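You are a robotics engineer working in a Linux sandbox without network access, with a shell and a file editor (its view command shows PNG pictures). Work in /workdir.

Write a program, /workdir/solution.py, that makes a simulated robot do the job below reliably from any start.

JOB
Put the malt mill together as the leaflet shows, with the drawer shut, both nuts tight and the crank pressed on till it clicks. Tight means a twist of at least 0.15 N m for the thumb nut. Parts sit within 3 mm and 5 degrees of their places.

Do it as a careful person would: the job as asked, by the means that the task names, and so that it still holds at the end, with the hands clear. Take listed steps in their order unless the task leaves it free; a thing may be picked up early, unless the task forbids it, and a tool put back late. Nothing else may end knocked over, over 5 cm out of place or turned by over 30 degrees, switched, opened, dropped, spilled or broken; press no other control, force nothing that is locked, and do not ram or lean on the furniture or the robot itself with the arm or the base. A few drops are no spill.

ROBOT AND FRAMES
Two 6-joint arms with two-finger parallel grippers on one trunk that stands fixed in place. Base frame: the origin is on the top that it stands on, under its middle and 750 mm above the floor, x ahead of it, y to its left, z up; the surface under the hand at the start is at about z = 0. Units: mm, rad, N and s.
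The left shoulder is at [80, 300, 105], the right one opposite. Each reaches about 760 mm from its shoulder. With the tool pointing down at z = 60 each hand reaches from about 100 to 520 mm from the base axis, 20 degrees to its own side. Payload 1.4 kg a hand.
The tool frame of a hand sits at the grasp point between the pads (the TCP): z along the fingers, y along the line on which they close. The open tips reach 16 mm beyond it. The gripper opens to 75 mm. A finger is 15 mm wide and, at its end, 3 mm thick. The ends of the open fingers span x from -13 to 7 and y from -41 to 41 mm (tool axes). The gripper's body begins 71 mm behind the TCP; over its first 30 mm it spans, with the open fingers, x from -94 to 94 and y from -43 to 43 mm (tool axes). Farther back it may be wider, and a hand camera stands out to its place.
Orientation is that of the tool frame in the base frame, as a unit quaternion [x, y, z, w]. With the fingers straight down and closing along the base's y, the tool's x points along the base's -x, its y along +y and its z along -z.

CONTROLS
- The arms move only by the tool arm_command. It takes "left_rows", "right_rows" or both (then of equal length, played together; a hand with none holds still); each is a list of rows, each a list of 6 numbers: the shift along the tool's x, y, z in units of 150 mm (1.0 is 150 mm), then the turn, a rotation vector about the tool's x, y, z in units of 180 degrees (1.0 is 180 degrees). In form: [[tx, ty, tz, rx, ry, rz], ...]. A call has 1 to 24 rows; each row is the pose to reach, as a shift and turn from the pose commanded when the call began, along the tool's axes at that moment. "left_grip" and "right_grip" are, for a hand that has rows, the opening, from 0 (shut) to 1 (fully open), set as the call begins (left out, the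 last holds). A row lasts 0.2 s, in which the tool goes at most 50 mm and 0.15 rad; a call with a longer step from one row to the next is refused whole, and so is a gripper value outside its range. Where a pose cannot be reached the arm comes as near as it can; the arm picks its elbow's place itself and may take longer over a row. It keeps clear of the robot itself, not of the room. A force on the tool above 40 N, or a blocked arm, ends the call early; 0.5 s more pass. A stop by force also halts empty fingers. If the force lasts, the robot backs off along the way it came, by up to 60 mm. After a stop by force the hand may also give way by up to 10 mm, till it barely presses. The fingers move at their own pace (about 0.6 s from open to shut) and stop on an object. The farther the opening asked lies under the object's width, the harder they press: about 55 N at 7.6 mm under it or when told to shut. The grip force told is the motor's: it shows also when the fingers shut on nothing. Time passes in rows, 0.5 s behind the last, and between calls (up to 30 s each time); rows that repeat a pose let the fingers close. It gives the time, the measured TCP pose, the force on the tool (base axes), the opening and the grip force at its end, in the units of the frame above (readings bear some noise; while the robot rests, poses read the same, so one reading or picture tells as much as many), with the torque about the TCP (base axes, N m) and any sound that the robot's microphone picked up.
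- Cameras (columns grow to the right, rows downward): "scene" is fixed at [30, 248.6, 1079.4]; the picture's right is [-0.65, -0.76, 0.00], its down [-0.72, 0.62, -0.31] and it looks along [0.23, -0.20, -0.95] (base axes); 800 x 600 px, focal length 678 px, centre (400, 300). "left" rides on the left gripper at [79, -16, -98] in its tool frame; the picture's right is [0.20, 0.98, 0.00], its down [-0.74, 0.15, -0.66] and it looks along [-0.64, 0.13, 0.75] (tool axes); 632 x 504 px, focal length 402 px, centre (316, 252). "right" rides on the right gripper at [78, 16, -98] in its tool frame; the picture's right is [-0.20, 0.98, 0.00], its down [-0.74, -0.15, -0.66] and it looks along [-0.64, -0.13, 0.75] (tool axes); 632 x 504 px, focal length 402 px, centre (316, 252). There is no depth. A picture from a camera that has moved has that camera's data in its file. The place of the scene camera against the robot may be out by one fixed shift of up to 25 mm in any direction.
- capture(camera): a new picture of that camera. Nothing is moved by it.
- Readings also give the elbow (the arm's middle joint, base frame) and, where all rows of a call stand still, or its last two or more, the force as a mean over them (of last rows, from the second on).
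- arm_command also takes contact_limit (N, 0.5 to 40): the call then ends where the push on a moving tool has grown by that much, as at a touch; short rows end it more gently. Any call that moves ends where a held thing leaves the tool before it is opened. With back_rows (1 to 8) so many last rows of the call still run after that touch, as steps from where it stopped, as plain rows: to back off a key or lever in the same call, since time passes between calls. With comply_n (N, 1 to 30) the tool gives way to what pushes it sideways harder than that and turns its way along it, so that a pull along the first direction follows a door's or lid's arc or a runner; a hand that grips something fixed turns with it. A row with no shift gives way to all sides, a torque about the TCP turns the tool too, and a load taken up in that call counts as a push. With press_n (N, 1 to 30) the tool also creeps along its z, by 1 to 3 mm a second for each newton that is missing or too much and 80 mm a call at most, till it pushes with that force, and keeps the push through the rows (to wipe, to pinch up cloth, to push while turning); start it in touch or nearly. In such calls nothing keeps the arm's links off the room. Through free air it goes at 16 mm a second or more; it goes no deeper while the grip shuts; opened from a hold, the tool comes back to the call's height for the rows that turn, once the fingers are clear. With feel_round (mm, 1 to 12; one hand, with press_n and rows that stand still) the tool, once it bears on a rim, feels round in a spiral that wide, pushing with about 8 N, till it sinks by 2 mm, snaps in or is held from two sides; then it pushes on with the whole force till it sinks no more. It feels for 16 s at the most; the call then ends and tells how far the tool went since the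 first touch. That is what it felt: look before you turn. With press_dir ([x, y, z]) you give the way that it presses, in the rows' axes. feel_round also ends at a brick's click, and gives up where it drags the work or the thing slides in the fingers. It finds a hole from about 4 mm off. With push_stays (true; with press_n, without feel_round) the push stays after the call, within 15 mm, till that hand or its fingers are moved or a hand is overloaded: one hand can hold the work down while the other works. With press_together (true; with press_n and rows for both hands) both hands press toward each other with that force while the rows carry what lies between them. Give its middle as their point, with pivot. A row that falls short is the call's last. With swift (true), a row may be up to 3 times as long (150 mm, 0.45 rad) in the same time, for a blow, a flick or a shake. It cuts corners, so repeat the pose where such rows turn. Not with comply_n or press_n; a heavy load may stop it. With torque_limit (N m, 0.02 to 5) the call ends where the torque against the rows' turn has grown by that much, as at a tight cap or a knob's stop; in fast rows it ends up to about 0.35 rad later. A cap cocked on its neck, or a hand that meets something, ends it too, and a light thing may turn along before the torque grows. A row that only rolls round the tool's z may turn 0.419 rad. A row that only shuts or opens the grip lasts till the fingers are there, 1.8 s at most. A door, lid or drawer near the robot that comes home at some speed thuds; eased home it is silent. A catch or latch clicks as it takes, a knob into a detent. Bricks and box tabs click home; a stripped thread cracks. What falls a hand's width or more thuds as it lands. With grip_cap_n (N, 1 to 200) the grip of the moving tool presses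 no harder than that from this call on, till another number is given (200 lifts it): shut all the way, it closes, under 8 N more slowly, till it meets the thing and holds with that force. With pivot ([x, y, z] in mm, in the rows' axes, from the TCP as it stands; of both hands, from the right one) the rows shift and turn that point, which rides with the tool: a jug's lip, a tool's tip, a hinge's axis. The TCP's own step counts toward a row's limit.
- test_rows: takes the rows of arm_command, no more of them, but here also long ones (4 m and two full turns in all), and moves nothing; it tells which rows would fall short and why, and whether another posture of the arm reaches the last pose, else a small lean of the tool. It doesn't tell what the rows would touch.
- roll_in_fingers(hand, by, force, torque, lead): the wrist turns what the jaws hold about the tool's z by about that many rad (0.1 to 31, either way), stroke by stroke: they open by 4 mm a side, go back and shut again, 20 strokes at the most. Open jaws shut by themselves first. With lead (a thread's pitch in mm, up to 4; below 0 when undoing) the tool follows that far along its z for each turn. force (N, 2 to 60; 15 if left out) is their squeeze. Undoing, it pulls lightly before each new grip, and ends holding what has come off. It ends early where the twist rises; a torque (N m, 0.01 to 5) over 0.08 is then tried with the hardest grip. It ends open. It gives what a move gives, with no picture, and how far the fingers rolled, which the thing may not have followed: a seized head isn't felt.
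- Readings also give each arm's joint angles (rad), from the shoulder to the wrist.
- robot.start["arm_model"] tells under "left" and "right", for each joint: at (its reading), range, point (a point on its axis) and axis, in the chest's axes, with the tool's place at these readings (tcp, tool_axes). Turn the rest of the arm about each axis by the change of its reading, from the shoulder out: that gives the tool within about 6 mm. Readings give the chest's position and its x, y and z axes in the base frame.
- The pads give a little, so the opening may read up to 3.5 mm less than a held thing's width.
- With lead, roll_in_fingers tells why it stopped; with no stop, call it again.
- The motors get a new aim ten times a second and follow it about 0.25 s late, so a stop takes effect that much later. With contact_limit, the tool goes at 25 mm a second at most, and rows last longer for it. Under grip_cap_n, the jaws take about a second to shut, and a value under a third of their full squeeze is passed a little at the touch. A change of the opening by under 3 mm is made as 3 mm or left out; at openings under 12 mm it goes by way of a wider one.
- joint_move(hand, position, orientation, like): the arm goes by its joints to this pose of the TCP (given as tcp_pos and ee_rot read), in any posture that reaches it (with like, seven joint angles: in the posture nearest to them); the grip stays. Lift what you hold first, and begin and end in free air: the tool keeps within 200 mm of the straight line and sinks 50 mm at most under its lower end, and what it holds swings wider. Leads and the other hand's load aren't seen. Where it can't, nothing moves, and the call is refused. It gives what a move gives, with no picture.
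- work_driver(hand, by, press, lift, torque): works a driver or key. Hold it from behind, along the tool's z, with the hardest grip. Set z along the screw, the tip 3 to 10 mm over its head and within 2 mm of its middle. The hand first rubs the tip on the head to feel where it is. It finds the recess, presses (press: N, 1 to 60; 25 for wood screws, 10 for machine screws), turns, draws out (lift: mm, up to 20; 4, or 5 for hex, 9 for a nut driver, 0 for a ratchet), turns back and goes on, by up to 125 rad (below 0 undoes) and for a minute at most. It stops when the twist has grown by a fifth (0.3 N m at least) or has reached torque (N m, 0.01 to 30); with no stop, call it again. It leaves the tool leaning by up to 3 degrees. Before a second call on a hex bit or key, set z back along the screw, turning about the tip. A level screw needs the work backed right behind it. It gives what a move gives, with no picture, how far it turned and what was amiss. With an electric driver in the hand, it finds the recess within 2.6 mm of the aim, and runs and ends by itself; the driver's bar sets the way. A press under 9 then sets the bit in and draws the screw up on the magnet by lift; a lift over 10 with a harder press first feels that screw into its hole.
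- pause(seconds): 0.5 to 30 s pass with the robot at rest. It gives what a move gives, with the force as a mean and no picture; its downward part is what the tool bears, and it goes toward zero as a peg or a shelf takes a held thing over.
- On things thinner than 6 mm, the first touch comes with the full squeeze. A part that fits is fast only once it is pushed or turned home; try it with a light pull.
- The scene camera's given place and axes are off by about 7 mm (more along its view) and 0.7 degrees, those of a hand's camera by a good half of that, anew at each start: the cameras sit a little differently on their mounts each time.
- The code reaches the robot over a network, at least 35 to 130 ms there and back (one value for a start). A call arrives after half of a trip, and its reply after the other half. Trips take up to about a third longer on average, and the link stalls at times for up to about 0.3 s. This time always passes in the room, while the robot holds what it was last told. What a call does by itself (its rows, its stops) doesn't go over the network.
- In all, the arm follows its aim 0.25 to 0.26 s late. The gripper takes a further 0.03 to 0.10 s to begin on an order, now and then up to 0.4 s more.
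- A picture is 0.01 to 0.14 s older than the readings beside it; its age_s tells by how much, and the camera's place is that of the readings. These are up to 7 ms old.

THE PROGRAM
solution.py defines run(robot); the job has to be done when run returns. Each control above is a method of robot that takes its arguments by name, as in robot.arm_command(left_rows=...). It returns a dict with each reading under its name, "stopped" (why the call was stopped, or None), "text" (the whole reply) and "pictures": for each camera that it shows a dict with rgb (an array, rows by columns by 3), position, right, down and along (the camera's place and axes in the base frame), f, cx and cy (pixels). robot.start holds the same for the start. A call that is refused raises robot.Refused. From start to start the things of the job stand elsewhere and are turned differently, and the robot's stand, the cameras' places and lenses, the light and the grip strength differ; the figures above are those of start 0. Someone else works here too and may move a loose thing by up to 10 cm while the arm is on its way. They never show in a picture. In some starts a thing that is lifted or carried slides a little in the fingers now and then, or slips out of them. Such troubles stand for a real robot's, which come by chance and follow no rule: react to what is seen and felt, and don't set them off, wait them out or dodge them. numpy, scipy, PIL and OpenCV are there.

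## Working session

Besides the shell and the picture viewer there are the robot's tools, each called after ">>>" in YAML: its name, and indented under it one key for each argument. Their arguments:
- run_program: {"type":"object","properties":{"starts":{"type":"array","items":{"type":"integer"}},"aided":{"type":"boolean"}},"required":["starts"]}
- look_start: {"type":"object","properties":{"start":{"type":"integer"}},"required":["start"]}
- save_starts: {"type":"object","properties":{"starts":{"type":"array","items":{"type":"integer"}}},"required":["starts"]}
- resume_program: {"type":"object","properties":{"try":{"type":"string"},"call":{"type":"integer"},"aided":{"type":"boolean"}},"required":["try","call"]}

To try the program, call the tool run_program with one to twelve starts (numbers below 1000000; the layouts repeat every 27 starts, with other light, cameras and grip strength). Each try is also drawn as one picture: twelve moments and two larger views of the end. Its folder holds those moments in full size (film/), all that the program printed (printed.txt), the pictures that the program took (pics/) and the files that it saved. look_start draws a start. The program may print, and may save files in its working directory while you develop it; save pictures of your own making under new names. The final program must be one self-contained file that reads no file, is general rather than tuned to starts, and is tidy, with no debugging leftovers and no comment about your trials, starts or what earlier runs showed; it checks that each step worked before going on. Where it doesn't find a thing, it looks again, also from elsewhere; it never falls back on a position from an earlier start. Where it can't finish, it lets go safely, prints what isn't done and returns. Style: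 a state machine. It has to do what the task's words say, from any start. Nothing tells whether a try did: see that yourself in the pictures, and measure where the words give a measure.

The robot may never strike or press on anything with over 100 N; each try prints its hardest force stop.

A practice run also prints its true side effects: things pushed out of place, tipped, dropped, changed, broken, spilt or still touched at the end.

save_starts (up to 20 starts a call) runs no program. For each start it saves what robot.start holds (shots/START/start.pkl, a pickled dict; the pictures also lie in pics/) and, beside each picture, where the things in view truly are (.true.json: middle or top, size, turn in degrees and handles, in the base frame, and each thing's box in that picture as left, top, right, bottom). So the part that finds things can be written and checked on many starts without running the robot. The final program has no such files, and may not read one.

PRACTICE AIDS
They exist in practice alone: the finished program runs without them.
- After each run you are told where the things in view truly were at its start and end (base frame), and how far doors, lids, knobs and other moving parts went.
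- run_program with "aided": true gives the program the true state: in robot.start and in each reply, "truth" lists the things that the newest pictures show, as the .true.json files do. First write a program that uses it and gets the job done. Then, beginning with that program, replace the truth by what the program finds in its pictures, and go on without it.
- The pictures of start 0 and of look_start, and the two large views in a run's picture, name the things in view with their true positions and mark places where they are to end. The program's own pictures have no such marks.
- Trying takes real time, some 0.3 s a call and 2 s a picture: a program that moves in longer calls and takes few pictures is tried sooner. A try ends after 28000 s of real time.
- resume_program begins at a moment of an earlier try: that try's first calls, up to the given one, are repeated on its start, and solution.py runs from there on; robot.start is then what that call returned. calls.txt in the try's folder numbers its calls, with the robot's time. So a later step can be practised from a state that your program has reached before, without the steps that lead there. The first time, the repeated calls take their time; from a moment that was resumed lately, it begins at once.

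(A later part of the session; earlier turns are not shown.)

```bash
cd /workdir; cat src/70_grasps.py src/75_floor.py
```

```text
# --------------------------------------------------------------------------------------- grasps

class Pinch:
    """One way to take a shape: at any of the points, closing along any of the axes on `width` mm.

    The fingers open by `spare` mm a side to come and by 2 mm a side to go.
    """

    def __init__(self, shape, points, axes, width, cost=0.0, spare=8, depths=(3, 8)):
        self.shape, self.points, self.axes, self.depths = shape, points, axes, depths
        self.width, self.cost = width, cost
        self.wide, self.loose, self.shut = width + 2 * spare, max(width + 4, 12), width - 2

    def tools(self):
        """The tool's poses in the shape's axes at which only the pads touch it."""
        tools = []
        for point, axis, sign in itertools.product(self.points, self.axes, (1, -1)):
            first = unit(np.cross(axis, Y if abs(axis[2]) > 0.9 else Z))
            turned = from_axes(np.cross(sign * axis, first), sign * axis, first, point) @ about(Y, np.arange(0, 360, 7.5) * DEG)
            tools += [turned @ back(depth) for depth in self.depths]
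        tools = np.concatenate(tools)
        for opening, distance, need in ((self.width + 1.5, 0, 0.2), (self.loose, 12, 1), (self.wide, 0, 2), (self.wide, 25, 2)):
            for side in SIDES.values():
                balls = hand_balls(side, round(opening))
                centres = apply(tools @ back(distance), balls[:, :3])
                tools = tools[least_gap(centres + 1000 * Z, balls[:, 3], [(self.shape, pose(1000 * Z))]) > need]
        return tools


class Poke:
    """One way to push a shape: with the tips of the shut fingers on the point, along `way`, from which they point `slant` off at most."""
    wide = loose = shut = 0
    STAND_OFF = 6

    def __init__(self, shape, point, way, slant=78 * DEG):
        fingers = SIGHTS[SIGHTS @ way > np.cos(slant)]
        first = unit(np.cross(fingers, (1, 2, 3)))
        tools = (from_axes(first, np.cross(fingers, first), fingers, point)[:, None] @ about(Z, np.arange(12) * PI / 6)).reshape(-1, 4, 4)
        tips = apply(tools, hand_balls(1, 0)[:12, :3]) - point - 16 * tools[:, None, :3, 2]
        first_tip = tips[np.arange(len(tips)), (tips @ way).argmax(1)]
        tools = pose(-0.5 * first_tip - (0.5 * first_tip @ way + self.STAND_OFF)[:, None] * way) @ tools @ back(16)
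        balls = hand_balls(1, 0)
        room = least_gap(apply(tools, balls[:, :3]) + 1000 * Z, balls[:, 3], [(shape, pose(1000 * Z))])
        self.way, self.tools = way, tools[room > self.STAND_OFF - 0.5]
        self.cost = 2 * (1 - self.tools[:, :3, 2] @ way)


POKES = {DRAWER: [Poke(DRAWER, np.array([0, -81.3, 27.1]), Y)], FRAME: [Poke(FRAME, np.array([-64, -12, 104]), X)],
         CRANK: [Poke(CRANK, np.array([66, 11 * side, -70]), -side * Y, 110 * DEG) for side in (-1, 1)]}
PINCHES = {
    FRAME: [Pinch(FRAME, [(x, y, 68) for x in range(-24, 25, 6) for y in (-45.5, 45.5)], [Y], 30, 0.5, spare=6, depths=[7]),
            Pinch(FRAME, [(x, y, 90) for x in (-53.2, 53.2) for y in (-12, 0, 12)], [X], 21.7, spare=7, depths=[8])],
    DRAWER: [Pinch(DRAWER, [(x, -54.2, 44) for x in (-15, 0, 15)], [Y], 7.9, depths=[3]),
             Pinch(DRAWER, [(x, y, 41) for x in (-67.7, 67.7) for y in (-35, -20)], [X], 4.8, 0.3, depths=[3])],
    **{shape: [Pinch(shape, [(x, 0, 0)], apply(about(X, np.arange(-2, 3) * PI / 12), Y), 31.8, abs(x) / 30, spare=6, depths=(7, 11))
               for x in (-14, 0, 14)]
       for shape in (SHORT_ROLLER, DRIVE_ROLLER)},
    CAP: [Pinch(CAP, [(0, y, 6) for y in (-12, 12)], [X], 22, depths=(8, 11, 13)),
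          Pinch(CAP, [(0, y, 6) for y in (-30, 30)], [X], 22, 0.5, depths=(8, 11, 13)),
          Pinch(CAP, [(0, y, 6) for y in (-34, 34)], [Z], 12.1, 1.0, spare=6, depths=(6, 10)),
          Pinch(CAP, [(0, 0, -11)], [Y], 43, 1.0, spare=6, depths=(9, 12))],
    NUT: [Pinch(NUT, [(0, 0, 2.4)], apply(about(Z, np.arange(12) * PI / 12), X), 21, depths=(8, 11)),
          Pinch(NUT, [(0, 0, -0.5)], apply(about(Z, np.arange(12) * PI / 12), X), 21, 1.0, depths=[12.5]),
          Pinch(NUT, [(0, 0, 0)], [Z], 15, 0.5, spare=6, depths=[11])],
    CRANK: [Pinch(CRANK, [(16.3, 0, -24)], [X], 6.6, spare=5, depths=(7, 10)),
            Pinch(CRANK, [(16.3, 0, -40)], [X], 6.6, 0.5, spare=5, depths=(7, 10)),
            Pinch(CRANK, [(42, 0, -73.2)], [Z], 22, 1.5),
            Pinch(CRANK, [(10, 0, 0)], [Y], 22, 3.0, depths=[11])],
    HOPPER: [Pinch(HOPPER, [(x, y, 134) for x in (-58.3, 58.3) for y in (-15, 0, 15)], [X], 3.3, depths=[7]),
             Pinch(HOPPER, [(x, y, 134) for x in (-15, 0, 15) for y in (-58.3, 58.3)], [Y], 3.3, depths=[7]),
             Pinch(HOPPER, [(0, y, 10) for y in (-38.4, 38.4)], [Y], 3.3, 2.0, depths=[7])],
    LID: [Pinch(LID, [(0, 0, 25.3)], apply(about(Z, np.arange(12) * PI / 12), X), 22.8, depths=(5, 9)),
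          Pinch(LID, apply(QUARTER_TURNS, np.array([50, 0, 0.9])), [Z], 14.2, 2.0, spare=6, depths=[8])],
}


class Seat:
    """Where a thing is to go: any of the `poses` on `base` (None for the table), at their costs.

    It comes in straight from the shift `way`, and may be let go short of home by any of `shorts` mm.
    `detours` are further poses, in its own axes at home, through which the hand must be able to take it;
    `lean` is the most that the tool may lean there.
    """

    def __init__(self, base, poses, way, shorts=(0,), costs=0, detours=(), lean=PI):
        self.base, self.poses, self.shorts, self.lean = base, np.reshape(poses, (-1, 4, 4)), np.array(shorts, float), lean
        self.length, self.out = norm(np.array(way, float)), unit(np.array(way, float))
        self.costs, self.detours = np.broadcast_to(costs, len(self.poses)), np.reshape(detours, (-1, 4, 4))

    @property
    def way_in(self):
        return -(self.base.pose[:3, :3] @ self.out if self.base else self.out)

    def along(self, homes, distances):
        """The thing's poses on the table when it is that far from home."""
        poses = pose(np.multiply.outer(distances, self.out)) @ homes
        return self.base.pose @ poses if self.base else poses


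Move = collections.namedtuple("Move", "cost hand pinch grasp home short")
NO_MOVE = Move(np.inf, *[None] * 5)
APPROACH, LIFT, RETREAT = 50, 35, 30
REGRASP_COST, NO_WAY = 3, 50


def cheapest(moves):
    return min(moves, key=lambda move: move.cost, default=NO_MOVE)


def strain(hand, tools):
    """A cost for each row of tool poses, from their lean and the joints' room, and the postures."""
    q = hand.model.solve(tools)
    room = joint_room(q).min(-1)
    lean = np.arccos(np.clip(-tools[..., 0, 2, 2], -1, 1))
    reach = np.maximum(norm(tools[..., 0, :2, 3] - LINK_ENDS[0, :2] * (1, hand.side)) - 350, 0)
    return np.where(room > JOINT_SPARE, 0.6 * lean ** 2 + reach / 300 + 0.06 / np.maximum(room, JOINT_SPARE), np.inf), q


def crowding(hand, q, opening, ignore, need):
    """A cost for each row of postures, from how near the hand comes to other things."""
    room = hand.clearance(q.reshape(-1, 6), opening, [*ignore, hand.other]).reshape(q.shape[:-1]).min(-1)
    return np.where(room > need, 2 / np.clip(room, 0.8, 8), np.inf)


def approach_path(tools):
    return np.stack([tools, tools @ back(15), tools @ back(APPROACH), pose(LIFT * Z) @ tools], -3)


def pick_costs(hand, thing, pinch, tools, need=1.2):
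    """What it costs to take the thing with the tool at each of these poses."""
    costs, q = strain(hand, approach_path(tools))
    for postures, opening in ((q[:, :3], pinch.wide), (q[:, :1], pinch.shut)):
        rows = np.isfinite(costs)
        if rows.any():
            costs[rows] += crowding(hand, postures[rows], opening, [thing], need) / 2
    return costs


def placings(hand, thing, pinch, grasps, costs, seat, slack=0.0, need=0.8):
    """For each grasp, which costs `costs` to begin with, the cheapest Move that ends at the seat.

    Moves that would cost `slack` more than the best one are passed over.
    """
    homes, shorts = (a.ravel() for a in np.meshgrid(np.arange(len(seat.poses)), seat.shorts))
    distances = shorts[:, None] + np.outer(seat.length - shorts, [0, 0.25, 0.6, 1])
    path = np.concatenate([seat.along(seat.poses[homes, None], distances), seat.along(seat.poses[homes, None], 0) @ seat.detours], 1)
    fixed = seat.costs[homes] + 4 * (shorts - shorts.min()) / seat.length
    if seat.base:
        points = apply(path, thing.shape.skin[::3]).reshape(len(path), -1, 3)
        fixed[least_gap(points, np.zeros(points.shape[1]), hand.world.obstacles([thing, *hand.world.mill])) < 0] = np.inf
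    tools = path @ grasps[:, None, None]
    more, q = strain(hand, np.concatenate([tools, tools[:, :, :1] @ back(RETREAT)], 2))
    least = np.where(-tools[:, :, 0, 2, 2] >= np.cos(seat.lean), costs[:, None] + more + fixed, np.inf)
    order = np.argsort(least, axis=None)[:min(np.isfinite(least).sum(), 2400)]
    total = np.full(least.shape, np.inf)
    for k in range(0, len(order), 80):
        g, t = np.unravel_index(order[k:k + 80], least.shape)
        if least[g[0], t[0]] + 0.5 > total.min() + slack:
            break
        total[g, t] = least[g, t] + (crowding(hand, q[g, t], pinch.loose, [thing], need) + crowding(hand, q[g, t, :1], pinch.shut, [thing], need)) / 2
    return [Move(row[t], hand, pinch, grasp, seat.poses[homes[t]], shorts[t]) for row, t, grasp in zip(total, total.argmin(1), grasps)]


def plan(hands, thing, seat, ways=PINCHES):
    """The cheapest way to take the thing to the seat in one grasp; its cost is inf if there is none."""
    best = NO_MOVE
    for pinch, hand in itertools.product(ways[thing.shape], hands):
        costs = pick_costs(hand, thing, pinch, thing.pose @ pinch.tools) + pinch.cost
        rows = costs < best.cost - 0.5
        if rows.any():
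            best = cheapest([best, *placings(hand, thing, pinch, pinch.tools[rows], costs[rows], seat)])
    return best


def plan_held(hand, seat):
    """The cheapest way to the seat for what the hand holds."""
    return placings(hand, hand.load, hand.pinch, inv(hand.load.local)[None], np.zeros(1), seat, need=-0.7)[0]


def stopovers(hands, thing, rests, seat):
    """A seat of poses at which to put the thing down, each costed by the rest of the way from there, in however many more grasps.

    `rests` has a row of poses for each side that the thing can lie on.
    """
    # A nut may be let go tipped, which lets the hand turn it farther over; it then drops flat.
    tips = np.array([0, -1, 1] if thing.shape is NUT else [0])
    square = np.abs(rests[:, :, 2, :3]).max(-1) > 0.99
    rests = rests @ about(Y, 21 * DEG * tips[:, None, None] * square)
    lowest = apply(rests, thing.shape.corners)[..., 2].min(-1)
    rests[..., 2, 3] += lowest[0] - lowest
    solids, taking, placing = hands[0].world.obstacles([thing]), [], []
    for pinch, hand in itertools.product(PINCHES[thing.shape], hands):
        balls = roomy_balls(hand.side, pinch.wide)
        some = balls[(balls[:, 3] > 8) | (np.arange(len(balls)) % 5 == 0)]
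        tools = pinch.tools if thing.shape is not NUT else pinch.tools[np.abs(pinch.tools[:, 1:3, 1]).max(1) > 0.999]
        costs = np.full((*rests.shape[:3], len(tools)), np.inf)
        for k in np.ndindex(rests.shape[:2]):
            room = least_gap(apply(pose(-lowest[0, k[1], 0] * Z) @ rests[k][0] @ tools, balls[:, :3]), balls[:, 3], [])
            poses = rests[k][:, None] @ tools[room > 1.5]
            cost = strain(hand, approach_path(poses))[0] + 2 / np.minimum(room[room > 1.5], 8)
            rows = np.isfinite(cost)
            cost[rows] += np.where(least_gap(apply(poses[rows], some[:, :3]), some[:, 3], solids) > 1.5, 0, np.inf)
            costs[k][:, room > 1.5] = cost
        rows = np.isfinite(costs).any((0, 1, 2))
        if rows.any():
            taking.append(costs[..., rows].reshape(len(tips), -1, rows.sum()) + pinch.cost)
            placing += [move.cost for move in placings(hand, thing, pinch, tools[rows], np.zeros(rows.sum()), seat, slack=2)]
    taking = np.concatenate(taking, 2) + 0.7 * (rests[0, :, :, 2, 2] < 0.99).reshape(-1, 1)
    onward = (taking[0] + placing).min(1)
    for _ in range(3):
        onward = np.minimum(onward, (taking[0] + (taking + onward[:, None]).min((0, 1))).min(1) + REGRASP_COST)
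    return Seat(None, rests, 25 * Z, costs=np.add.outer(0.5 * np.abs(tips), np.minimum(onward, NO_WAY) + REGRASP_COST).ravel())


Handover = collections.namedtuple("Handover", "cost giving taking place")
NO_HANDOVER = Handover(np.inf, NO_MOVE, NO_MOVE, None)
MEETING_LOW, MEETING_HIGH = (200, -120, 200), (420, 120, 380)
HANDS_APART = 30


def handover(thing, holds, seat):
    """The cheapest way to pass the thing in mid-air from one of the `holds`, Moves of one hand, to the other hand and so to the seat."""
    def few(moves):
        moves = sorted((move for move in moves if np.isfinite(move.cost)), key=lambda move: move.cost)
        return moves[:40] + moves[40:240:5]

    def hands_at(moves):
        balls = np.array([hand_balls(move.hand.side, round(move.pinch.wide)) for move in moves])
        balls = balls[:, (balls[0, :, 3] > 0) | (np.arange(balls.shape[1]) % 3 == 0)]
        return apply(np.array([move.grasp for move in moves]), balls[..., :3]), balls[0, :, 3]

    holds, best = few(holds), NO_HANDOVER
    takes = holds and few(move for pinch in PINCHES[thing.shape]
                          for move in placings(holds[0].hand.other, thing, pinch, pinch.tools, np.full(len(pinch.tools), pinch.cost), seat, 3))
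    if not takes:
        return best
    (centres, radii), theirs = hands_at(holds), hands_at(takes)
    apart = np.array([ball_gap(own[None], radii, *theirs) for own in centres])
    costs = np.add.outer([move.cost for move in holds], [move.cost for move in takes]) + REGRASP_COST
    costs += np.where(apart > HANDS_APART, 10 / np.maximum(apart - HANDS_APART + 5, 5), np.inf)
    places = pose(RANDOM.uniform(MEETING_LOW, MEETING_HIGH, (3000, 3)), Rotation.from_quat(RANDOM.normal(size=(3000, 4))).as_rotvec())
    for k in np.argsort(costs, axis=None)[:20]:
        pair = holds[k // len(takes)], takes[k % len(takes)]
        if costs.flat[k] + 0.5 > best.cost:
            break
        postures = [move.hand.model.solve(places[:, None] @ move.grasp @ back(np.array([0, APPROACH]))) for move in pair]
        room = np.minimum(*(joint_room(q).min(1) for q in postures))
        rows = np.argsort(-room)[:min((room > 0.1).sum(), 20)]
        if len(rows):
            free = np.minimum(*(move.hand.clearance(q[rows, 0], move.pinch.wide, [thing, move.hand.other]) for move, q in zip(pair, postures)))
            arms = [move.hand.balls(q[rows, 0], move.pinch.wide) for move, q in zip(pair, postures)]
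            more = np.where((free > 2 * FREE) & (ball_gap(*arms[0], *arms[1]) > HANDS_APART - 6), 0.1 / room[rows], np.inf)
            best = cheapest([best, Handover(costs.flat[k] + more.min(), *pair, places[rows[more.argmin()]])])
    return best


def plan_handover(hand, thing, seat):
    """The Move with which this hand best picks the thing up for the other to take it on, costed to the seat."""
    best = handover(thing, [Move(cost + pinch.cost, hand, pinch, grasp, None, 0) for pinch in PINCHES[thing.shape]
                            for cost, grasp in zip(pick_costs(hand, thing, pinch, thing.pose @ pinch.tools), pinch.tools)], seat)
    return best.giving._replace(cost=best.cost)


# ---------------------------------------------------------------------------------------- floor

class Floor:
    """A map of how much room there is round each point of the table; `over_boards`, their plates do not count."""
    CORNER, CELL = np.array([-100, -700]), 2

    def __init__(self, solids, over_boards=False):
        free = np.ones((700, 450), np.uint8)
        for shape, T in solids + [(FIXTURES, np.eye(4))]:
            for points, material in zip(shape.pieces, shape.materials):
                if not (over_boards and material == BOARD):
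                    cv2.fillConvexPoly(free, cv2.convexHull(self.cells(apply(T, points))), 0)
        self.distances = self.CELL * cv2.distanceTransform(free, cv2.DIST_L2, 5).T

    def cells(self, points):
        return np.rint((points[..., :2] - self.CORNER) / self.CELL).astype(np.int32)

    def room(self, points):
        return self.distances[*np.moveaxis(np.clip(self.cells(points), 0, np.array(self.distances.shape) - 1), -1, 0)]

    def room_round(self, poses, xs, ys):
        """The room round a rectangle that is given in the axes of each of the poses."""
        grid = np.meshgrid(*(np.linspace(a, b, int((b - a) / 14) + 2) for a, b in (xs, ys)), 0)
        return functools.reduce(np.minimum, (self.room(apply(poses, point)) for point in np.stack(grid, -1).reshape(-1, 3)))


class Slides:
    """The `stands` to which the frame can be slid from `start`, with the room round each and the cost of the way there."""
    STEP, TURNS = 10, 36
    ARM = 100         # the lever at which the frame's foot rubs on the table

    def __init__(self, solids, start):
        xs, ys = (np.arange((low - at) // self.STEP - 1, (high - at) // self.STEP + 3) * self.STEP
                  for at, low, high in zip(start[:2, 3], np.minimum((130, -250), start[:2, 3]), np.maximum((440, 250), start[:2, 3])))
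        x, y, turn = np.meshgrid(xs, ys, np.arange(self.TURNS) * 2 * PI / self.TURNS, indexing="ij")
        self.start, self.changes = start, np.stack([x, y, turn], -1).reshape(-1, 3)
        self.stands = self.moved(self.changes)
        self.floor = Floor(solids)
        self.room = np.minimum(self.floor.room_round(self.stands, (-85, 85), (-62, 60)),
                               Floor(solids, over_boards=True).room_round(self.stands, (-10, 10), (-85, -65)))
        self.first = norm(self.changes).argmin()
        nodes = np.arange(x.size).reshape(x.shape)
        toll = np.where(self.room >= min(6, self.room[self.first]), 1 + (15 / np.maximum(self.room, 2)) ** 2, np.inf)
        toll[nodes[0]] = toll[nodes[:, 0]] = np.inf
        steps = np.array([step for step in itertools.product((-1, 0, 1), repeat=3) if step > (0, 0, 0)])
        a, b = np.tile(nodes.ravel(), len(steps)), np.concatenate([np.roll(nodes, step, (0, 1, 2)).ravel() for step in steps])
        weights = np.repeat(norm(steps * (self.STEP, self.STEP, self.ARM * 2 * PI / self.TURNS)), x.size) * (toll[a] + toll[b]) / 2
        self.graph = coo_matrix((weights, (a, b)), (x.size, x.size)).tocsr()
        self.costs, self.before = dijkstra(self.graph, False, self.first, True)

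    def moved(self, changes):
        here = self.start[:3, 3]
        return pose(here + changes * (1, 1, 0), changes * (0, 0, 1)) @ pose(-here) @ self.start

    def costs_from(self, index):
        return dijkstra(self.graph, False, index)

    def nearest(self, stand):
        far, turn = gap(self.stands, stand)
        return np.argmin(np.where(np.isfinite(self.costs), np.hypot(far, self.ARM * turn), np.inf))

    def path(self, index):
        """The frame's poses on the way to a stand, about 5 mm apart."""
        nodes = [index]
        while nodes[-1] != self.first:
            nodes.append(self.before[nodes[-1]])
        changes = self.changes[nodes[::-1]]
        changes[:, 2] = np.unwrap(changes[:, 2])
        for _ in range(4):
            changes[1:-1] = (changes[:-2] + 2 * changes[1:-1] + changes[2:]) / 4
        gone = np.r_[0, np.cumsum(norm(np.diff(changes, axis=0) * (1, 1, self.ARM)))]
        marks = np.linspace(0, gone[-1], int(gone[-1] / 5) + 2)
        return self.moved(np.stack([np.interp(marks, gone, column) for column in changes.T], -1))
```

```bash
cd /workdir; cat src/80_skills.py
```

```text
# --------------------------------------------------------------------------------------- skills

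FRAME_FRICTION = 14
WEIGHTS = {DRIVE_ROLLER: 5.4, SHORT_ROLLER: 5.1, HOPPER: 3}
PITCH, NUT_TORQUE, SWEEP = 1.0, 0.25, 80 * DEG      # SWEEP is the first stroke on a nut
DRAWER_ENTRY = [(4, -6, 4, 1), (4, 7, 4, 1), (-4, 7, -1, 1), (-5, 9, -2.5, 0.5), (-5, 13, -3, 0), (-4, 20, -2, 0), (1.4, 30, 1, 0)]


def drawer_at_mouth(side_gap, depth, top_gap, skew):
    """The drawer's pose on the frame, given by how an upper back corner stands in the mouth and how far that corner leads."""
    return pose((71.5 - side_gap, depth - 60, 60.4 - top_gap), skew * np.array([-12, 0, 8]) * DEG) @ pose((-70.1, -54.3, -51.1))


class Worker(World):
    """The world, and the skills that change it."""

    def survey(self):
        views = []
        with self.wary(UNEXPLORED):
            for hand in self.hands:
                self.rise(hand)
            for hand in self.hands:
                self.park(hand)
            for hand in self.hands:
                own = self.tour(hand, TABLE_SPOTS[TABLE_SPOTS[:, 1] * hand.side > -130], 11)
                self.park(hand)
                self.learn_mount(own[::2])
                views += own
        self.make_out(views)

    def make_out(self, views):
        """Finds the things in the views, the large ones first, which calibrate the arms for the small ones."""
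        for view in views:
            view.place()
            view.overlook([])
        if not self.first_sight(views):
            raise Setback("the frame is not found")
        self.calibrate(views, [self.frame], ((0.6, 0.45), (0.45, 0.4), (0.3, 0.4), (0.25, 0.35)))
        self.face_frame(views)
        self.find(self.leaflet, views, (520, -250), (720, 250))
        large = [self.drawer, self.lid, self.hopper]
        for thing in large:
            self.find(thing, views)
        for board, side in zip(self.boards, (-1, 1)):
            self.find(board, views, (200, 275 * side - 175), (450, 275 * side + 175))
        self.calibrate(views, large + self.boards, ((0.3, 0.35), (0.15, 0.3)))
        self.explored = True
        for thing in (*large, *self.rollers, self.crank, *self.caps, *self.nuts):
            if not thing.known and not self.find(thing, views):
                with contextlib.suppress(Setback):
                    self.relocate(thing)

    def neighbours(self, thing, point):
        """The other things that come near the point."""
        return [other for other in self.things if other.known and not other.rides_on(thing) and other is not self.leaflet
                and other.shape.heights(apply(inv(other.pose), point)[None]).min() < 50]

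    def pick(self, move, thing):
        hand, pinch = move.hand, move.pinch
        if not hand.other.load:
            self.park(hand.other)
        hand.grip(pinch.wide)
        distances = APPROACH + np.array([0, 12, 24])
        outside = np.nan_to_num(hand.model.solve(thing.pose @ move.grasp @ back(distances)))
        k = np.where(joint_room(outside) > 0, np.minimum(hand.clearance(outside), 12), -np.inf).argmax()
        hand.travel(outside[k])
        for here, there in ((distances[k], 15), (15, 0)):
            tool = thing.pose @ move.grasp
            seen = self.look(hand, *self.neighbours(thing, tool[:3, 3]) * (there > 0), thing)
            if not hand.other.load and (thing not in seen if there and not thing.confirmed else thing.denied):
                hand.withdraw(hand.pose, max(APPROACH - here, 5))
                self.miss(thing)
            tool = thing.pose @ move.grasp
            if np.isinf(pick_costs(hand, thing, pinch, tool[None], need=0)[0]):
                hand.withdraw(hand.pose, max(APPROACH - here, 5))
                raise Setback(f"the {thing.name} has to be taken another way")
            hand.settle(tool @ back(here), 5, 1)
            if not hand.line(tool @ back(there), 10):
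                break
        arrived = (inv(hand.pose) @ tool)[2, 3] < 5
        if arrived:
            hand.settle(tool, 0.8, 2)
            if thing is self.frame:      # it does not give way to the first finger, which must come gently
                hand.grip(0, 25)
            hand.grip(0)
        if not arrived or not max(pinch.width - 4.5, 0.4 * pinch.width) < hand.opening < pinch.width + 2:
            if TRACE: print('   missed', arrived, hand.opening)
            hand.relax()
            hand.grip(pinch.wide)
            hand.withdraw(hand.pose, APPROACH)
            thing.doubt(NUDGED)
            if hand.other.load:
                raise Setback(f"the fingers missed the {thing.name}")
            self.miss(thing)
        to_thing = adjoint(inv(inv(hand.pose) @ thing.pose))
        thing.attach(hand.model, to_thing @ spread((0.4, 1.5, 0.4), np.array([2.5, 1.5, 2.5]) * DEG) @ to_thing.T)
        hand.load, hand.pinch, hand.other.load, thing.confirmed = thing, pinch, None, False

    def pass_over(self, passing):
        giver, thing = passing.giving.hand, passing.giving.hand.load
        self.park(giver.other)
        giver.travel(giver.model.solve(passing.place @ inv(thing.local)))
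        self.pick(passing.taking, thing)
        giver.model.burden, giver.other.model.burden = 0, giver.model.burden
        giver.grip(giver.pinch.wide)
        giver.withdraw(giver.pose, APPROACH)
        self.look(giver.other, thing)

    def lift(self, hand, shift):
        top, hand.model.burden = pose(shift) @ hand.pose, WEIGHTS.get(hand.load.shape, 1.5)
        hand.line(top, 8)
        hand.settle(top, 4, 2)
        if not self.look(hand, hand.load):
            self.look(hand, hand.load, afar=True)

    def guide(self, hand, goal, way, step=4.0, give=np.inf, most=np.inf):
        """Takes the tool along `way` to the pose `goal` in short steps, making up for the lag after each.

        It stops where it trails by `give` mm or pushes with `most` N, and returns how far it is short of the goal.
        With a `give`, it also yields to the sides.
        """
        hand.spring = np.zeros(6)
        for _ in range(60):
            left = (goal[:3, 3] - hand.pose[:3, 3]) @ way
            if TRACE and (VERBOSE or left < 0.4 or hand.lag @ way > give): print('      left %.1f' % left, 'off', hand.pose[:3, 3] - goal[:3, 3] + left * way, '%.1f' % (gap(goal, hand.pose)[1] / DEG), 'lag', hand.lag, 'F', hand.force.round())
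            if left < 0.4 or hand.lag @ way > give or -hand.force @ way > most:
                break
            if np.isfinite(give):
                hand.spring = hand.spring * 3.5 / max(norm(np.cross(hand.lag, way)), 3.5)
            aim = pose(-way * max(left - step, 0)) @ goal
            if not hand.line(between(pose(way * min(left, step)) @ hand.pose, aim, 0.6)):
                break
        return (goal[:3, 3] - hand.pose[:3, 3]) @ way

    def hover(self, move, seat):
        """Brings the load to the outer end of the seat's way, and lines it up by what both cameras see."""
        hand, thing = move.hand, move.hand.load
        things = list(dict.fromkeys([self.frame, seat.base, thing]))

        def tool(distance):
            return seat.along(move.home, distance) @ inv(thing.local)

        self.park(hand.other)
        outside = hand.model.solve(tool(seat.length + np.array([15, 10, 5, 0])))
        hand.travel(outside[np.argmax(joint_room(outside) > 0)])
        seen = self.look(hand, *things)
        spot = seat.along(move.home, seat.length)[:3, 3]
        sight = unit(spot - hand.camera.pose[:3, 3])
        sights = [unit(sight - k * (sight @ seat.way_in) * seat.way_in) for k in range(3)]      # the second look is to be from the side
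        for _ in range(2):
            seen += self.observe(hand.other, things, spot, [hand.model.solve(tool(move.short))], sights)
            if all(thing in seen for thing in things):
                break
            sights.append(unit(spot - hand.other.camera.pose[:3, 3]))
        if self.frame not in seen:
            self.miss(self.frame)
        hand.line(tool(seat.length), 5)
        for eye in (hand.other, hand):
            self.look(eye, *things)
        hand.settle(tool(seat.length), 1.2)

    def aim_anew(self, move, seat, distance, attempt):
        """Looks with both cameras and lines the load up again, `distance` from home and, at later attempts, a little aside.  Returns that shift."""
        hand, thing = move.hand, move.hand.load
        for eye in (hand.other, hand):
            self.look(eye, *dict.fromkeys([self.frame, seat.base, thing]))
        if TRACE: print('    caught', log(inv(seat.along(move.home, distance)) @ thing.pose) * np.repeat([1, 57.3], 3))
        aside = pose(np.cross(seat.way_in, RANDOM.normal(size=3)) * min(0.2 * attempt, 1.2))
        hand.settle(aside @ seat.along(move.home, distance) @ inv(thing.local), 1.2)
        return aside

    def insert(self, move, seat):
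        """Feeds the load into the seat; where it catches, it is drawn back a little and aimed anew."""
        hand, thing = move.hand, move.hand.load
        way, aside = seat.way_in, np.eye(4)
        for attempt in range(8):
            left = self.guide(hand, aside @ seat.along(move.home, move.short) @ inv(thing.local), way, give=3 + 3 * norm(way[:2]))
            if left < 1.5 + (seat.shorts.max() - move.short) * (attempt > 0):
                return
            hand.relax()
            hand.line(pose(-3 * way) @ hand.pose, 4)
            aside = self.aim_anew(move, seat, move.short + left + 3, attempt)
        raise Setback(f"the {thing.name} does not go in")

    def start_nut(self, move, seat):
        """Sets a nut on its stud and turns it, till the thread holds it against a light pull."""
        hand, nut, aside = move.hand, move.hand.load, np.eye(4)
        for attempt in range(8):
            self.guide(hand, aside @ seat.along(move.home, move.short) @ inv(nut.local), -Z, give=3)
            self.twist(hand, self.frame.pose @ move.home, SWEEP, 0.8)
            hand.relax()
            at_rest = hand.q
            for _ in range(3):
                hand.line(pose(3 * Z) @ hand.pose, 4)
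                if TRACE: print('      pull', hand.lag, hand.force.round())
                if hand.force[2] < -7 and hand.lag[2] > 2.5:
                    hand.play(np.tile(at_rest, (2, 1)), np.zeros(6))
                    return
            hand.spring = np.zeros(6)
            hand.line(seat.along(move.home, seat.length) @ inv(nut.local), 30)
            aside = self.aim_anew(move, seat, seat.length, attempt)
        raise Setback("the nut does not catch on its thread")

    def enter_drawer(self, move, seat):
        """Leads the drawer in by an upper back corner, rests that in the mouth's corner and swings the rest in after it."""
        hand, way = move.hand, seat.way_in
        tools = self.frame.pose @ np.array([drawer_at_mouth(*stage) for stage in DRAWER_ENTRY]) @ inv(self.drawer.local)
        hand.settle(tools[0], 1.2)
        hand.follow(hand.model.solve(tools[1:]), 0.12)
        for _ in range(3):
            left = (seat.along(move.home, move.short)[:3, 3] - self.drawer.pose[:3, 3]) @ way
            if TRACE: print('      left %.1f' % left, log(inv(seat.along(move.home, move.short + left)) @ self.drawer.pose) * np.repeat([1, 57.3], 3), 'F', hand.force.round())
            if left < 4:
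                return
            hand.line(pose(min(left, 10) * way) @ hand.pose, 4)
        if left > 14:
            raise Setback("the drawer does not go in")

    def release(self, hand, onto, noise, retreat=RETREAT):
        thing, tool = hand.load, hand.pose
        hand.relax()
        thing.attach(onto, noise)
        hand.load, hand.model.burden = None, 0
        hand.grip(hand.pinch.loose)
        hand.settle(tool, 1.5, 1)
        hand.withdraw(tool, retreat)

    def rests(self, thing):
        """Poses at which the thing can be put down, on the most open spots: a row for each side that it can lie on."""
        spots = np.array(list(itertools.product(range(140, 461, 10), range(-460, 461, 10), [0.0])))
        reach = norm((thing.shape.corners - thing.shape.pieces[0].mean(0))[:, :2]).max()
        room = Floor(self.obstacles([thing]), over_boards=True).room(spots) - reach
        room[np.abs(self.beyond_boards(spots)) < 0.8 * reach + 5] = -np.inf
        spots[:, 2] = self.ground(spots)
        worth = np.minimum(room, 45) + 0.4 * np.minimum(room, 130) - 0.08 * np.abs(norm(np.abs(spots[:, :2]) - LINK_ENDS[0, :2]) - 300) - 0.03 * norm(spots - thing.middle)
        chosen = []
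        while len(chosen) < 7 and (not chosen or room[worth.argmax()] > 8 and worth.max() > -np.inf):
            chosen.append(spots[worth.argmax()])
            worth[norm(spots - chosen[-1]) < 110] = -np.inf
        lying = np.array([thing.shape.resting(up, np.inf)[0] for up in thing.shape.ups])
        return (pose(chosen)[:, None] @ about(Z, np.arange(24) * PI / 12)).reshape(-1, 4, 4) @ lying[:, None]

    def set_down(self, move, seat):
        hand, thing = move.hand, move.hand.load
        self.park(hand.other)
        hand.travel(hand.model.solve(seat.along(move.home, seat.length) @ inv(thing.local)))
        self.look(hand, *self.neighbours(thing, move.home[:3, 3]), thing)
        hand.line(seat.along(move.home, move.short + 8) @ inv(thing.local), 8)
        hand.spring = np.zeros(6)
        self.guide(hand, seat.along(move.home, move.short - 4) @ inv(thing.local), -Z, give=2.5)
        self.release(hand, None, spread(1, 2 * DEG), APPROACH)
        thing.local = levelled(thing.pose, max(thing.shape.ups, key=lambda up: thing.pose[2, :3] @ up))
        if not self.look(hand, thing):
            thing.lose()

    def put_aside(self, hand):
        """Puts the load down wherever it can be, if need be from a little height."""
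        seat = Seat(None, self.rests(hand.load), 25 * Z, (0, 8, 16))
        move = plan_held(hand, seat)
        if np.isinf(move.cost):
            raise Setback("no place is found to put it down")
        self.set_down(move, seat)

    def touch(self, move, thing):
        """Brings the shut fingertips to stand just before the thing."""
        hand, things = move.hand, dict.fromkeys([self.frame, thing])
        hand.grip(0)
        hand.travel(hand.model.solve(thing.pose @ move.grasp @ back(APPROACH)))
        self.look(hand, *things)
        hand.line(thing.pose @ move.grasp @ back(10), 10)
        self.look(hand, *things)
        hand.settle(thing.pose @ move.grasp, 1.5, 3)

    def push(self, thing, home, out, beyond=0):
        """Pushes a thing on the frame gently home from the side `out` with the fingertips, which aim `beyond` that."""
        seat = Seat(self.frame, home, out * max((thing.local - home)[:3, 3] @ out, 1))
        move = plan(self.hands, thing, seat, {thing.shape: [poke for poke in POKES[thing.shape] if poke.way @ out < 0]})
        if not move.hand:
            raise Setback(f"no hand can push the {thing.name}")
        hand, way = move.hand, seat.way_in
        self.park(hand.other)
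        self.touch(move, thing)
        left = self.guide(hand, pose((Poke.STAND_OFF + beyond) * way) @ seat.along(home, 0) @ move.grasp, way, 6, most=12)
        hand.relax()
        hand.withdraw(pose(-8 * way) @ hand.pose, 20)
        thing.put(pose(max(left - beyond, 0) * out) @ home, spread(1 + 2 * np.abs(out), DEG), self.frame)

    def back_up(self, hand):
        """Sets the hand's fingertips against the frame's far end, if they can get there.  Returns whether they did."""
        poke = POKES[FRAME][0]
        costs = pick_costs(hand, self.frame, poke, self.frame.pose @ poke.tools) + poke.cost
        for g in np.argsort(costs)[:min(np.isfinite(costs).sum(), 60)]:
            tool = self.frame.pose @ poke.tools[g]
            if hand.clearance(hand.model.solve(tool @ back(np.array([0, APPROACH]))), 0, self.mill).min() > 25:
                self.touch(Move(0, hand, poke, poke.tools[g], None, 0), self.frame)
                way = self.frame.pose[:3, 0]
                self.guide(hand, pose((Poke.STAND_OFF + 4) * way) @ self.frame.pose @ poke.tools[g], way, most=6)
                return True
        return False

    def press_on(self, move, seat):
        """Sets the crank on its shaft and presses ever harder till it clicks, the other hand pressing back on the frame."""
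        hand, way, self.sounds = move.hand, seat.way_in, ""
        self.insert(move, seat)
        backed = self.back_up(hand.other)
        start = hand.pose[:3, 3]
        try:
            for _ in range(20):
                push = -hand.force @ way
                if TRACE: print('      press %.1f %.1f' % (push, hand.other.force @ way), hand.pose[:3, 3] - start, hand.force.round())
                if "snap" in self.sounds or "click" in self.sounds:
                    return
                if push > 36 or (hand.pose[:3, 3] - start) @ way > 30:
                    break
                if backed and hand.other.force @ way < push - 9:
                    hand.other.bear(-4 * way, hand.other.pose[:3, 3] + 16 * hand.other.pose[:3, 2])
                hand.bear(3.5 * way, self.crank.pose[:3, 3])
            raise Setback("the crank does not click")
        finally:
            hand.relax(0.5)
            if backed:
                hand.other.relax()
                hand.other.withdraw(pose(8 * way) @ hand.other.pose, RETREAT)
            hand.relax()

    def best_haul(self, path):
        """The Move that takes the frame farthest along the path, and how many of the path's poses it gets through."""
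        best = -np.inf, NO_MOVE, 0
        for hand, pinch in itertools.product(self.hands, PINCHES[FRAME]):
            costs = pick_costs(hand, self.frame, pinch, self.frame.pose @ pinch.tools, need=3) + pinch.cost
            for grasp, cost in zip(pinch.tools[np.isfinite(costs)], costs[np.isfinite(costs)]):
                strains, q = strain(hand, path[:, None] @ grasp @ back(np.array([0, APPROACH])))
                count = np.isfinite(np.cumsum(strains)).sum()
                if count > 2 and count / 3 - cost > best[0]:
                    count = np.cumprod(hand.clearance(q[:count, 0], pinch.wide, [*self.mill, hand.other]) > 5).sum()
                    gain = count / 3 - cost - 0.2 * strains[:count].max(initial=0)
                    if count > 2 and gain > best[0]:
                        best = gain, Move(cost, hand, pinch, grasp, None, 0), count
        return best[1:]

    def drag(self, move, path):
        """Slides the frame along the path."""
        frame = self.frame
        hand, start = move.hand, frame.pose
        self.pick(move, frame)
        path = path @ inv(start) @ frame.pose
        grasp, more_force, more_twist = inv(frame.local), np.zeros(3), 0
        try:
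            for k in range(0, len(path) + 8, 3):
                part, to_come = path[min(k, len(path) - 2):k + 4], path[min(k + 1, len(path) - 1):k + 4]
                shift, turn = (part[-1] - part[0])[:3, 3], log(inv(part[0]) @ part[-1])[5] * Slides.ARM
                force, twist = (FRAME_FRICTION * value / np.hypot(norm(shift), turn) for value in (shift, turn))
                lever = frame.pose[:3, 3] + 65 * Z - hand.pose[:3, 3]      # pushed as if this low, it does not tip
                torque = (twist * Slides.ARM * Z + np.cross(lever, force + more_force)) / 1000 + more_twist * Z
                moved = hand.exert(to_come @ grasp, force + more_force, torque)
                # The frame stays flat, however the tool gives; the lag tells how much more push it takes.
                aim = part[-1] @ grasp
                lag, askew = (aim - hand.pose)[:3, 3], log(aim @ inv(hand.pose))[3:]
                frame.local = inv(hand.pose) @ pose(aim[:3, 3] - lag * (1, 1, 0), -askew * Z) @ pose(-aim[:3, 3]) @ part[-1]
                more_force, more_twist = more_force + 0.25 * lag * (1, 1, 0), more_twist + 3 * askew[2]
                if TRACE: print('      drag lag', lag, askew / DEG, 'F', (force + more_force).round(), torque, 'read', hand.force.round(), hand.torque, '%.1f' % hand.opening, dev_truth(self, frame))
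                if not moved or norm(askew) > 9 * DEG or norm(lag) > 25 or lag[2] < -7 or norm(more_force) > 20:
                    raise Setback("the frame does not slide as it should")
                if k + 4 >= len(path) and norm(lag) < 5:
                    break
        finally:
            if hand.load:
                for _ in range(2):
                    hand.exert((frame.pose @ grasp)[None], np.zeros(3))
                hand.spring = np.zeros(6)
                frame.local = inv(hand.pose) @ pose(-frame.pose[2, 3] * Z) @ levelled(frame.pose)
                self.release(hand, None, spread(3, 3 * DEG), APPROACH)
                self.leave(frame)
                if not self.look(hand, frame):
                    self.confirm(frame)

    def twist(self, hand, axis, angle, pace=1.3):
        """Turns the tool clockwise round the z of the pose `axis`, bearing down a little.  Returns whether the twist grew tight."""
        shares = np.linspace(0, 1, 13)[1:]
        tools = axis @ pose(np.outer(shares, -Z), np.outer(shares, -angle * Z)) @ inv(axis) @ hand.pose
        return not hand.follow(hand.model.solve(tools), pace, torque_limit=NUT_TORQUE) and "torque" in hand.stopped

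    def best_stroke(self, nut, home):
        """The Move that takes a nut, on its way down to `home`, where a long clockwise stroke begins, and that stroke's angle."""
        pinch, step, best = PINCHES[NUT][0], 5 * DEG, (0, NO_MOVE, 0)
        grasps = about(Z, -np.arange(72) * step) @ pinch.tools[np.abs(pinch.tools[:, 0, 1]) > 0.999][:, None]
        tools = home @ pose(np.outer([0, 8], Z)) @ grasps[:, :, None]
        for hand in self.hands:
            costs, q = strain(hand, tools)
            rows = joint_room(q).min(-1) > 0.07
            costs[~rows] = np.inf
            if rows.any():
                costs[rows] += crowding(hand, q[rows, :1], pinch.wide, [nut], 1.5)
                gains = np.arange(40) - 0.3 * np.cumsum(np.stack([np.roll(costs, -k, 1) for k in range(40)], -1), -1)
                gains[np.isinf(strain(hand, tools @ back(RETREAT))[0])] = -np.inf
                g, start, count = np.unravel_index(gains.argmax(), gains.shape)
                best = max(best, (gains.max(), Move(0, hand, pinch, grasps[g, start], None, 0), count * step), key=lambda option: option[0])
        if best[2] < 45 * DEG:
            raise Setback("no hand can turn the nut")
        return best[1:]

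    def screw(self, nut, home):
        """Runs a nut down its stud to `home` on the frame, stroke by stroke, till two strokes running stop at the full twist."""
        move, sweep = self.best_stroke(nut, self.frame.pose @ home)
        hand, width, stops = move.hand, move.pinch.width, 0
        if TRACE: print('   stroke', hand.name, sweep / DEG, lean(move.grasp))

        def axis():
            return self.frame.pose @ pose(max((nut.local - home)[2, 3], 0) * Z) @ home

        self.park(hand.other)
        hand.grip(move.pinch.wide)
        hand.travel(hand.model.solve(axis() @ move.grasp @ back(RETREAT)))
        self.look(hand, self.frame, nut)
        hand.line(axis() @ move.grasp, 8)
        try:
            for count in range(int(11 * 2 * PI / sweep)):
                if count % 4 == 0:
                    self.look(hand, self.frame, nut)
                    if TRACE: print('      nut', count, (nut.local - home)[:3, 3], [t['centre'][2] for t in self.robot.now if 'nut' in t['name']], hand.force.round())
                hand.settle(axis() @ move.grasp, 2.5, 2)
                hand.grip(0)
                if not width - 4 < hand.opening < width + 2:
                    raise Setback("the fingers missed the nut")
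                start = hand.pose
                stops = (stops + 1) * (self.twist(hand, axis(), 30 * DEG, 0.4) if stops else self.twist(hand, axis(), sweep))
                turned = gap(start, hand.pose)[1]
                nut.local = pose(-turned * PITCH / (2 * PI) * Z) @ nut.local
                nut.doubt(spread((0, 0, 0.15), 0))
                if stops == 2:
                    return
                hand.grip(move.pinch.wide - 4)
                hand.follow(hand.model.solve(axis() @ about(Z, np.linspace(-turned, 0, 13)[1:]) @ move.grasp), 1.3)
            raise Setback("the nut does not come tight")
        finally:
            hand.grip(move.pinch.wide)
            hand.follow([hand.shifted(hand.q, 25 * Z)], 0.3)
```

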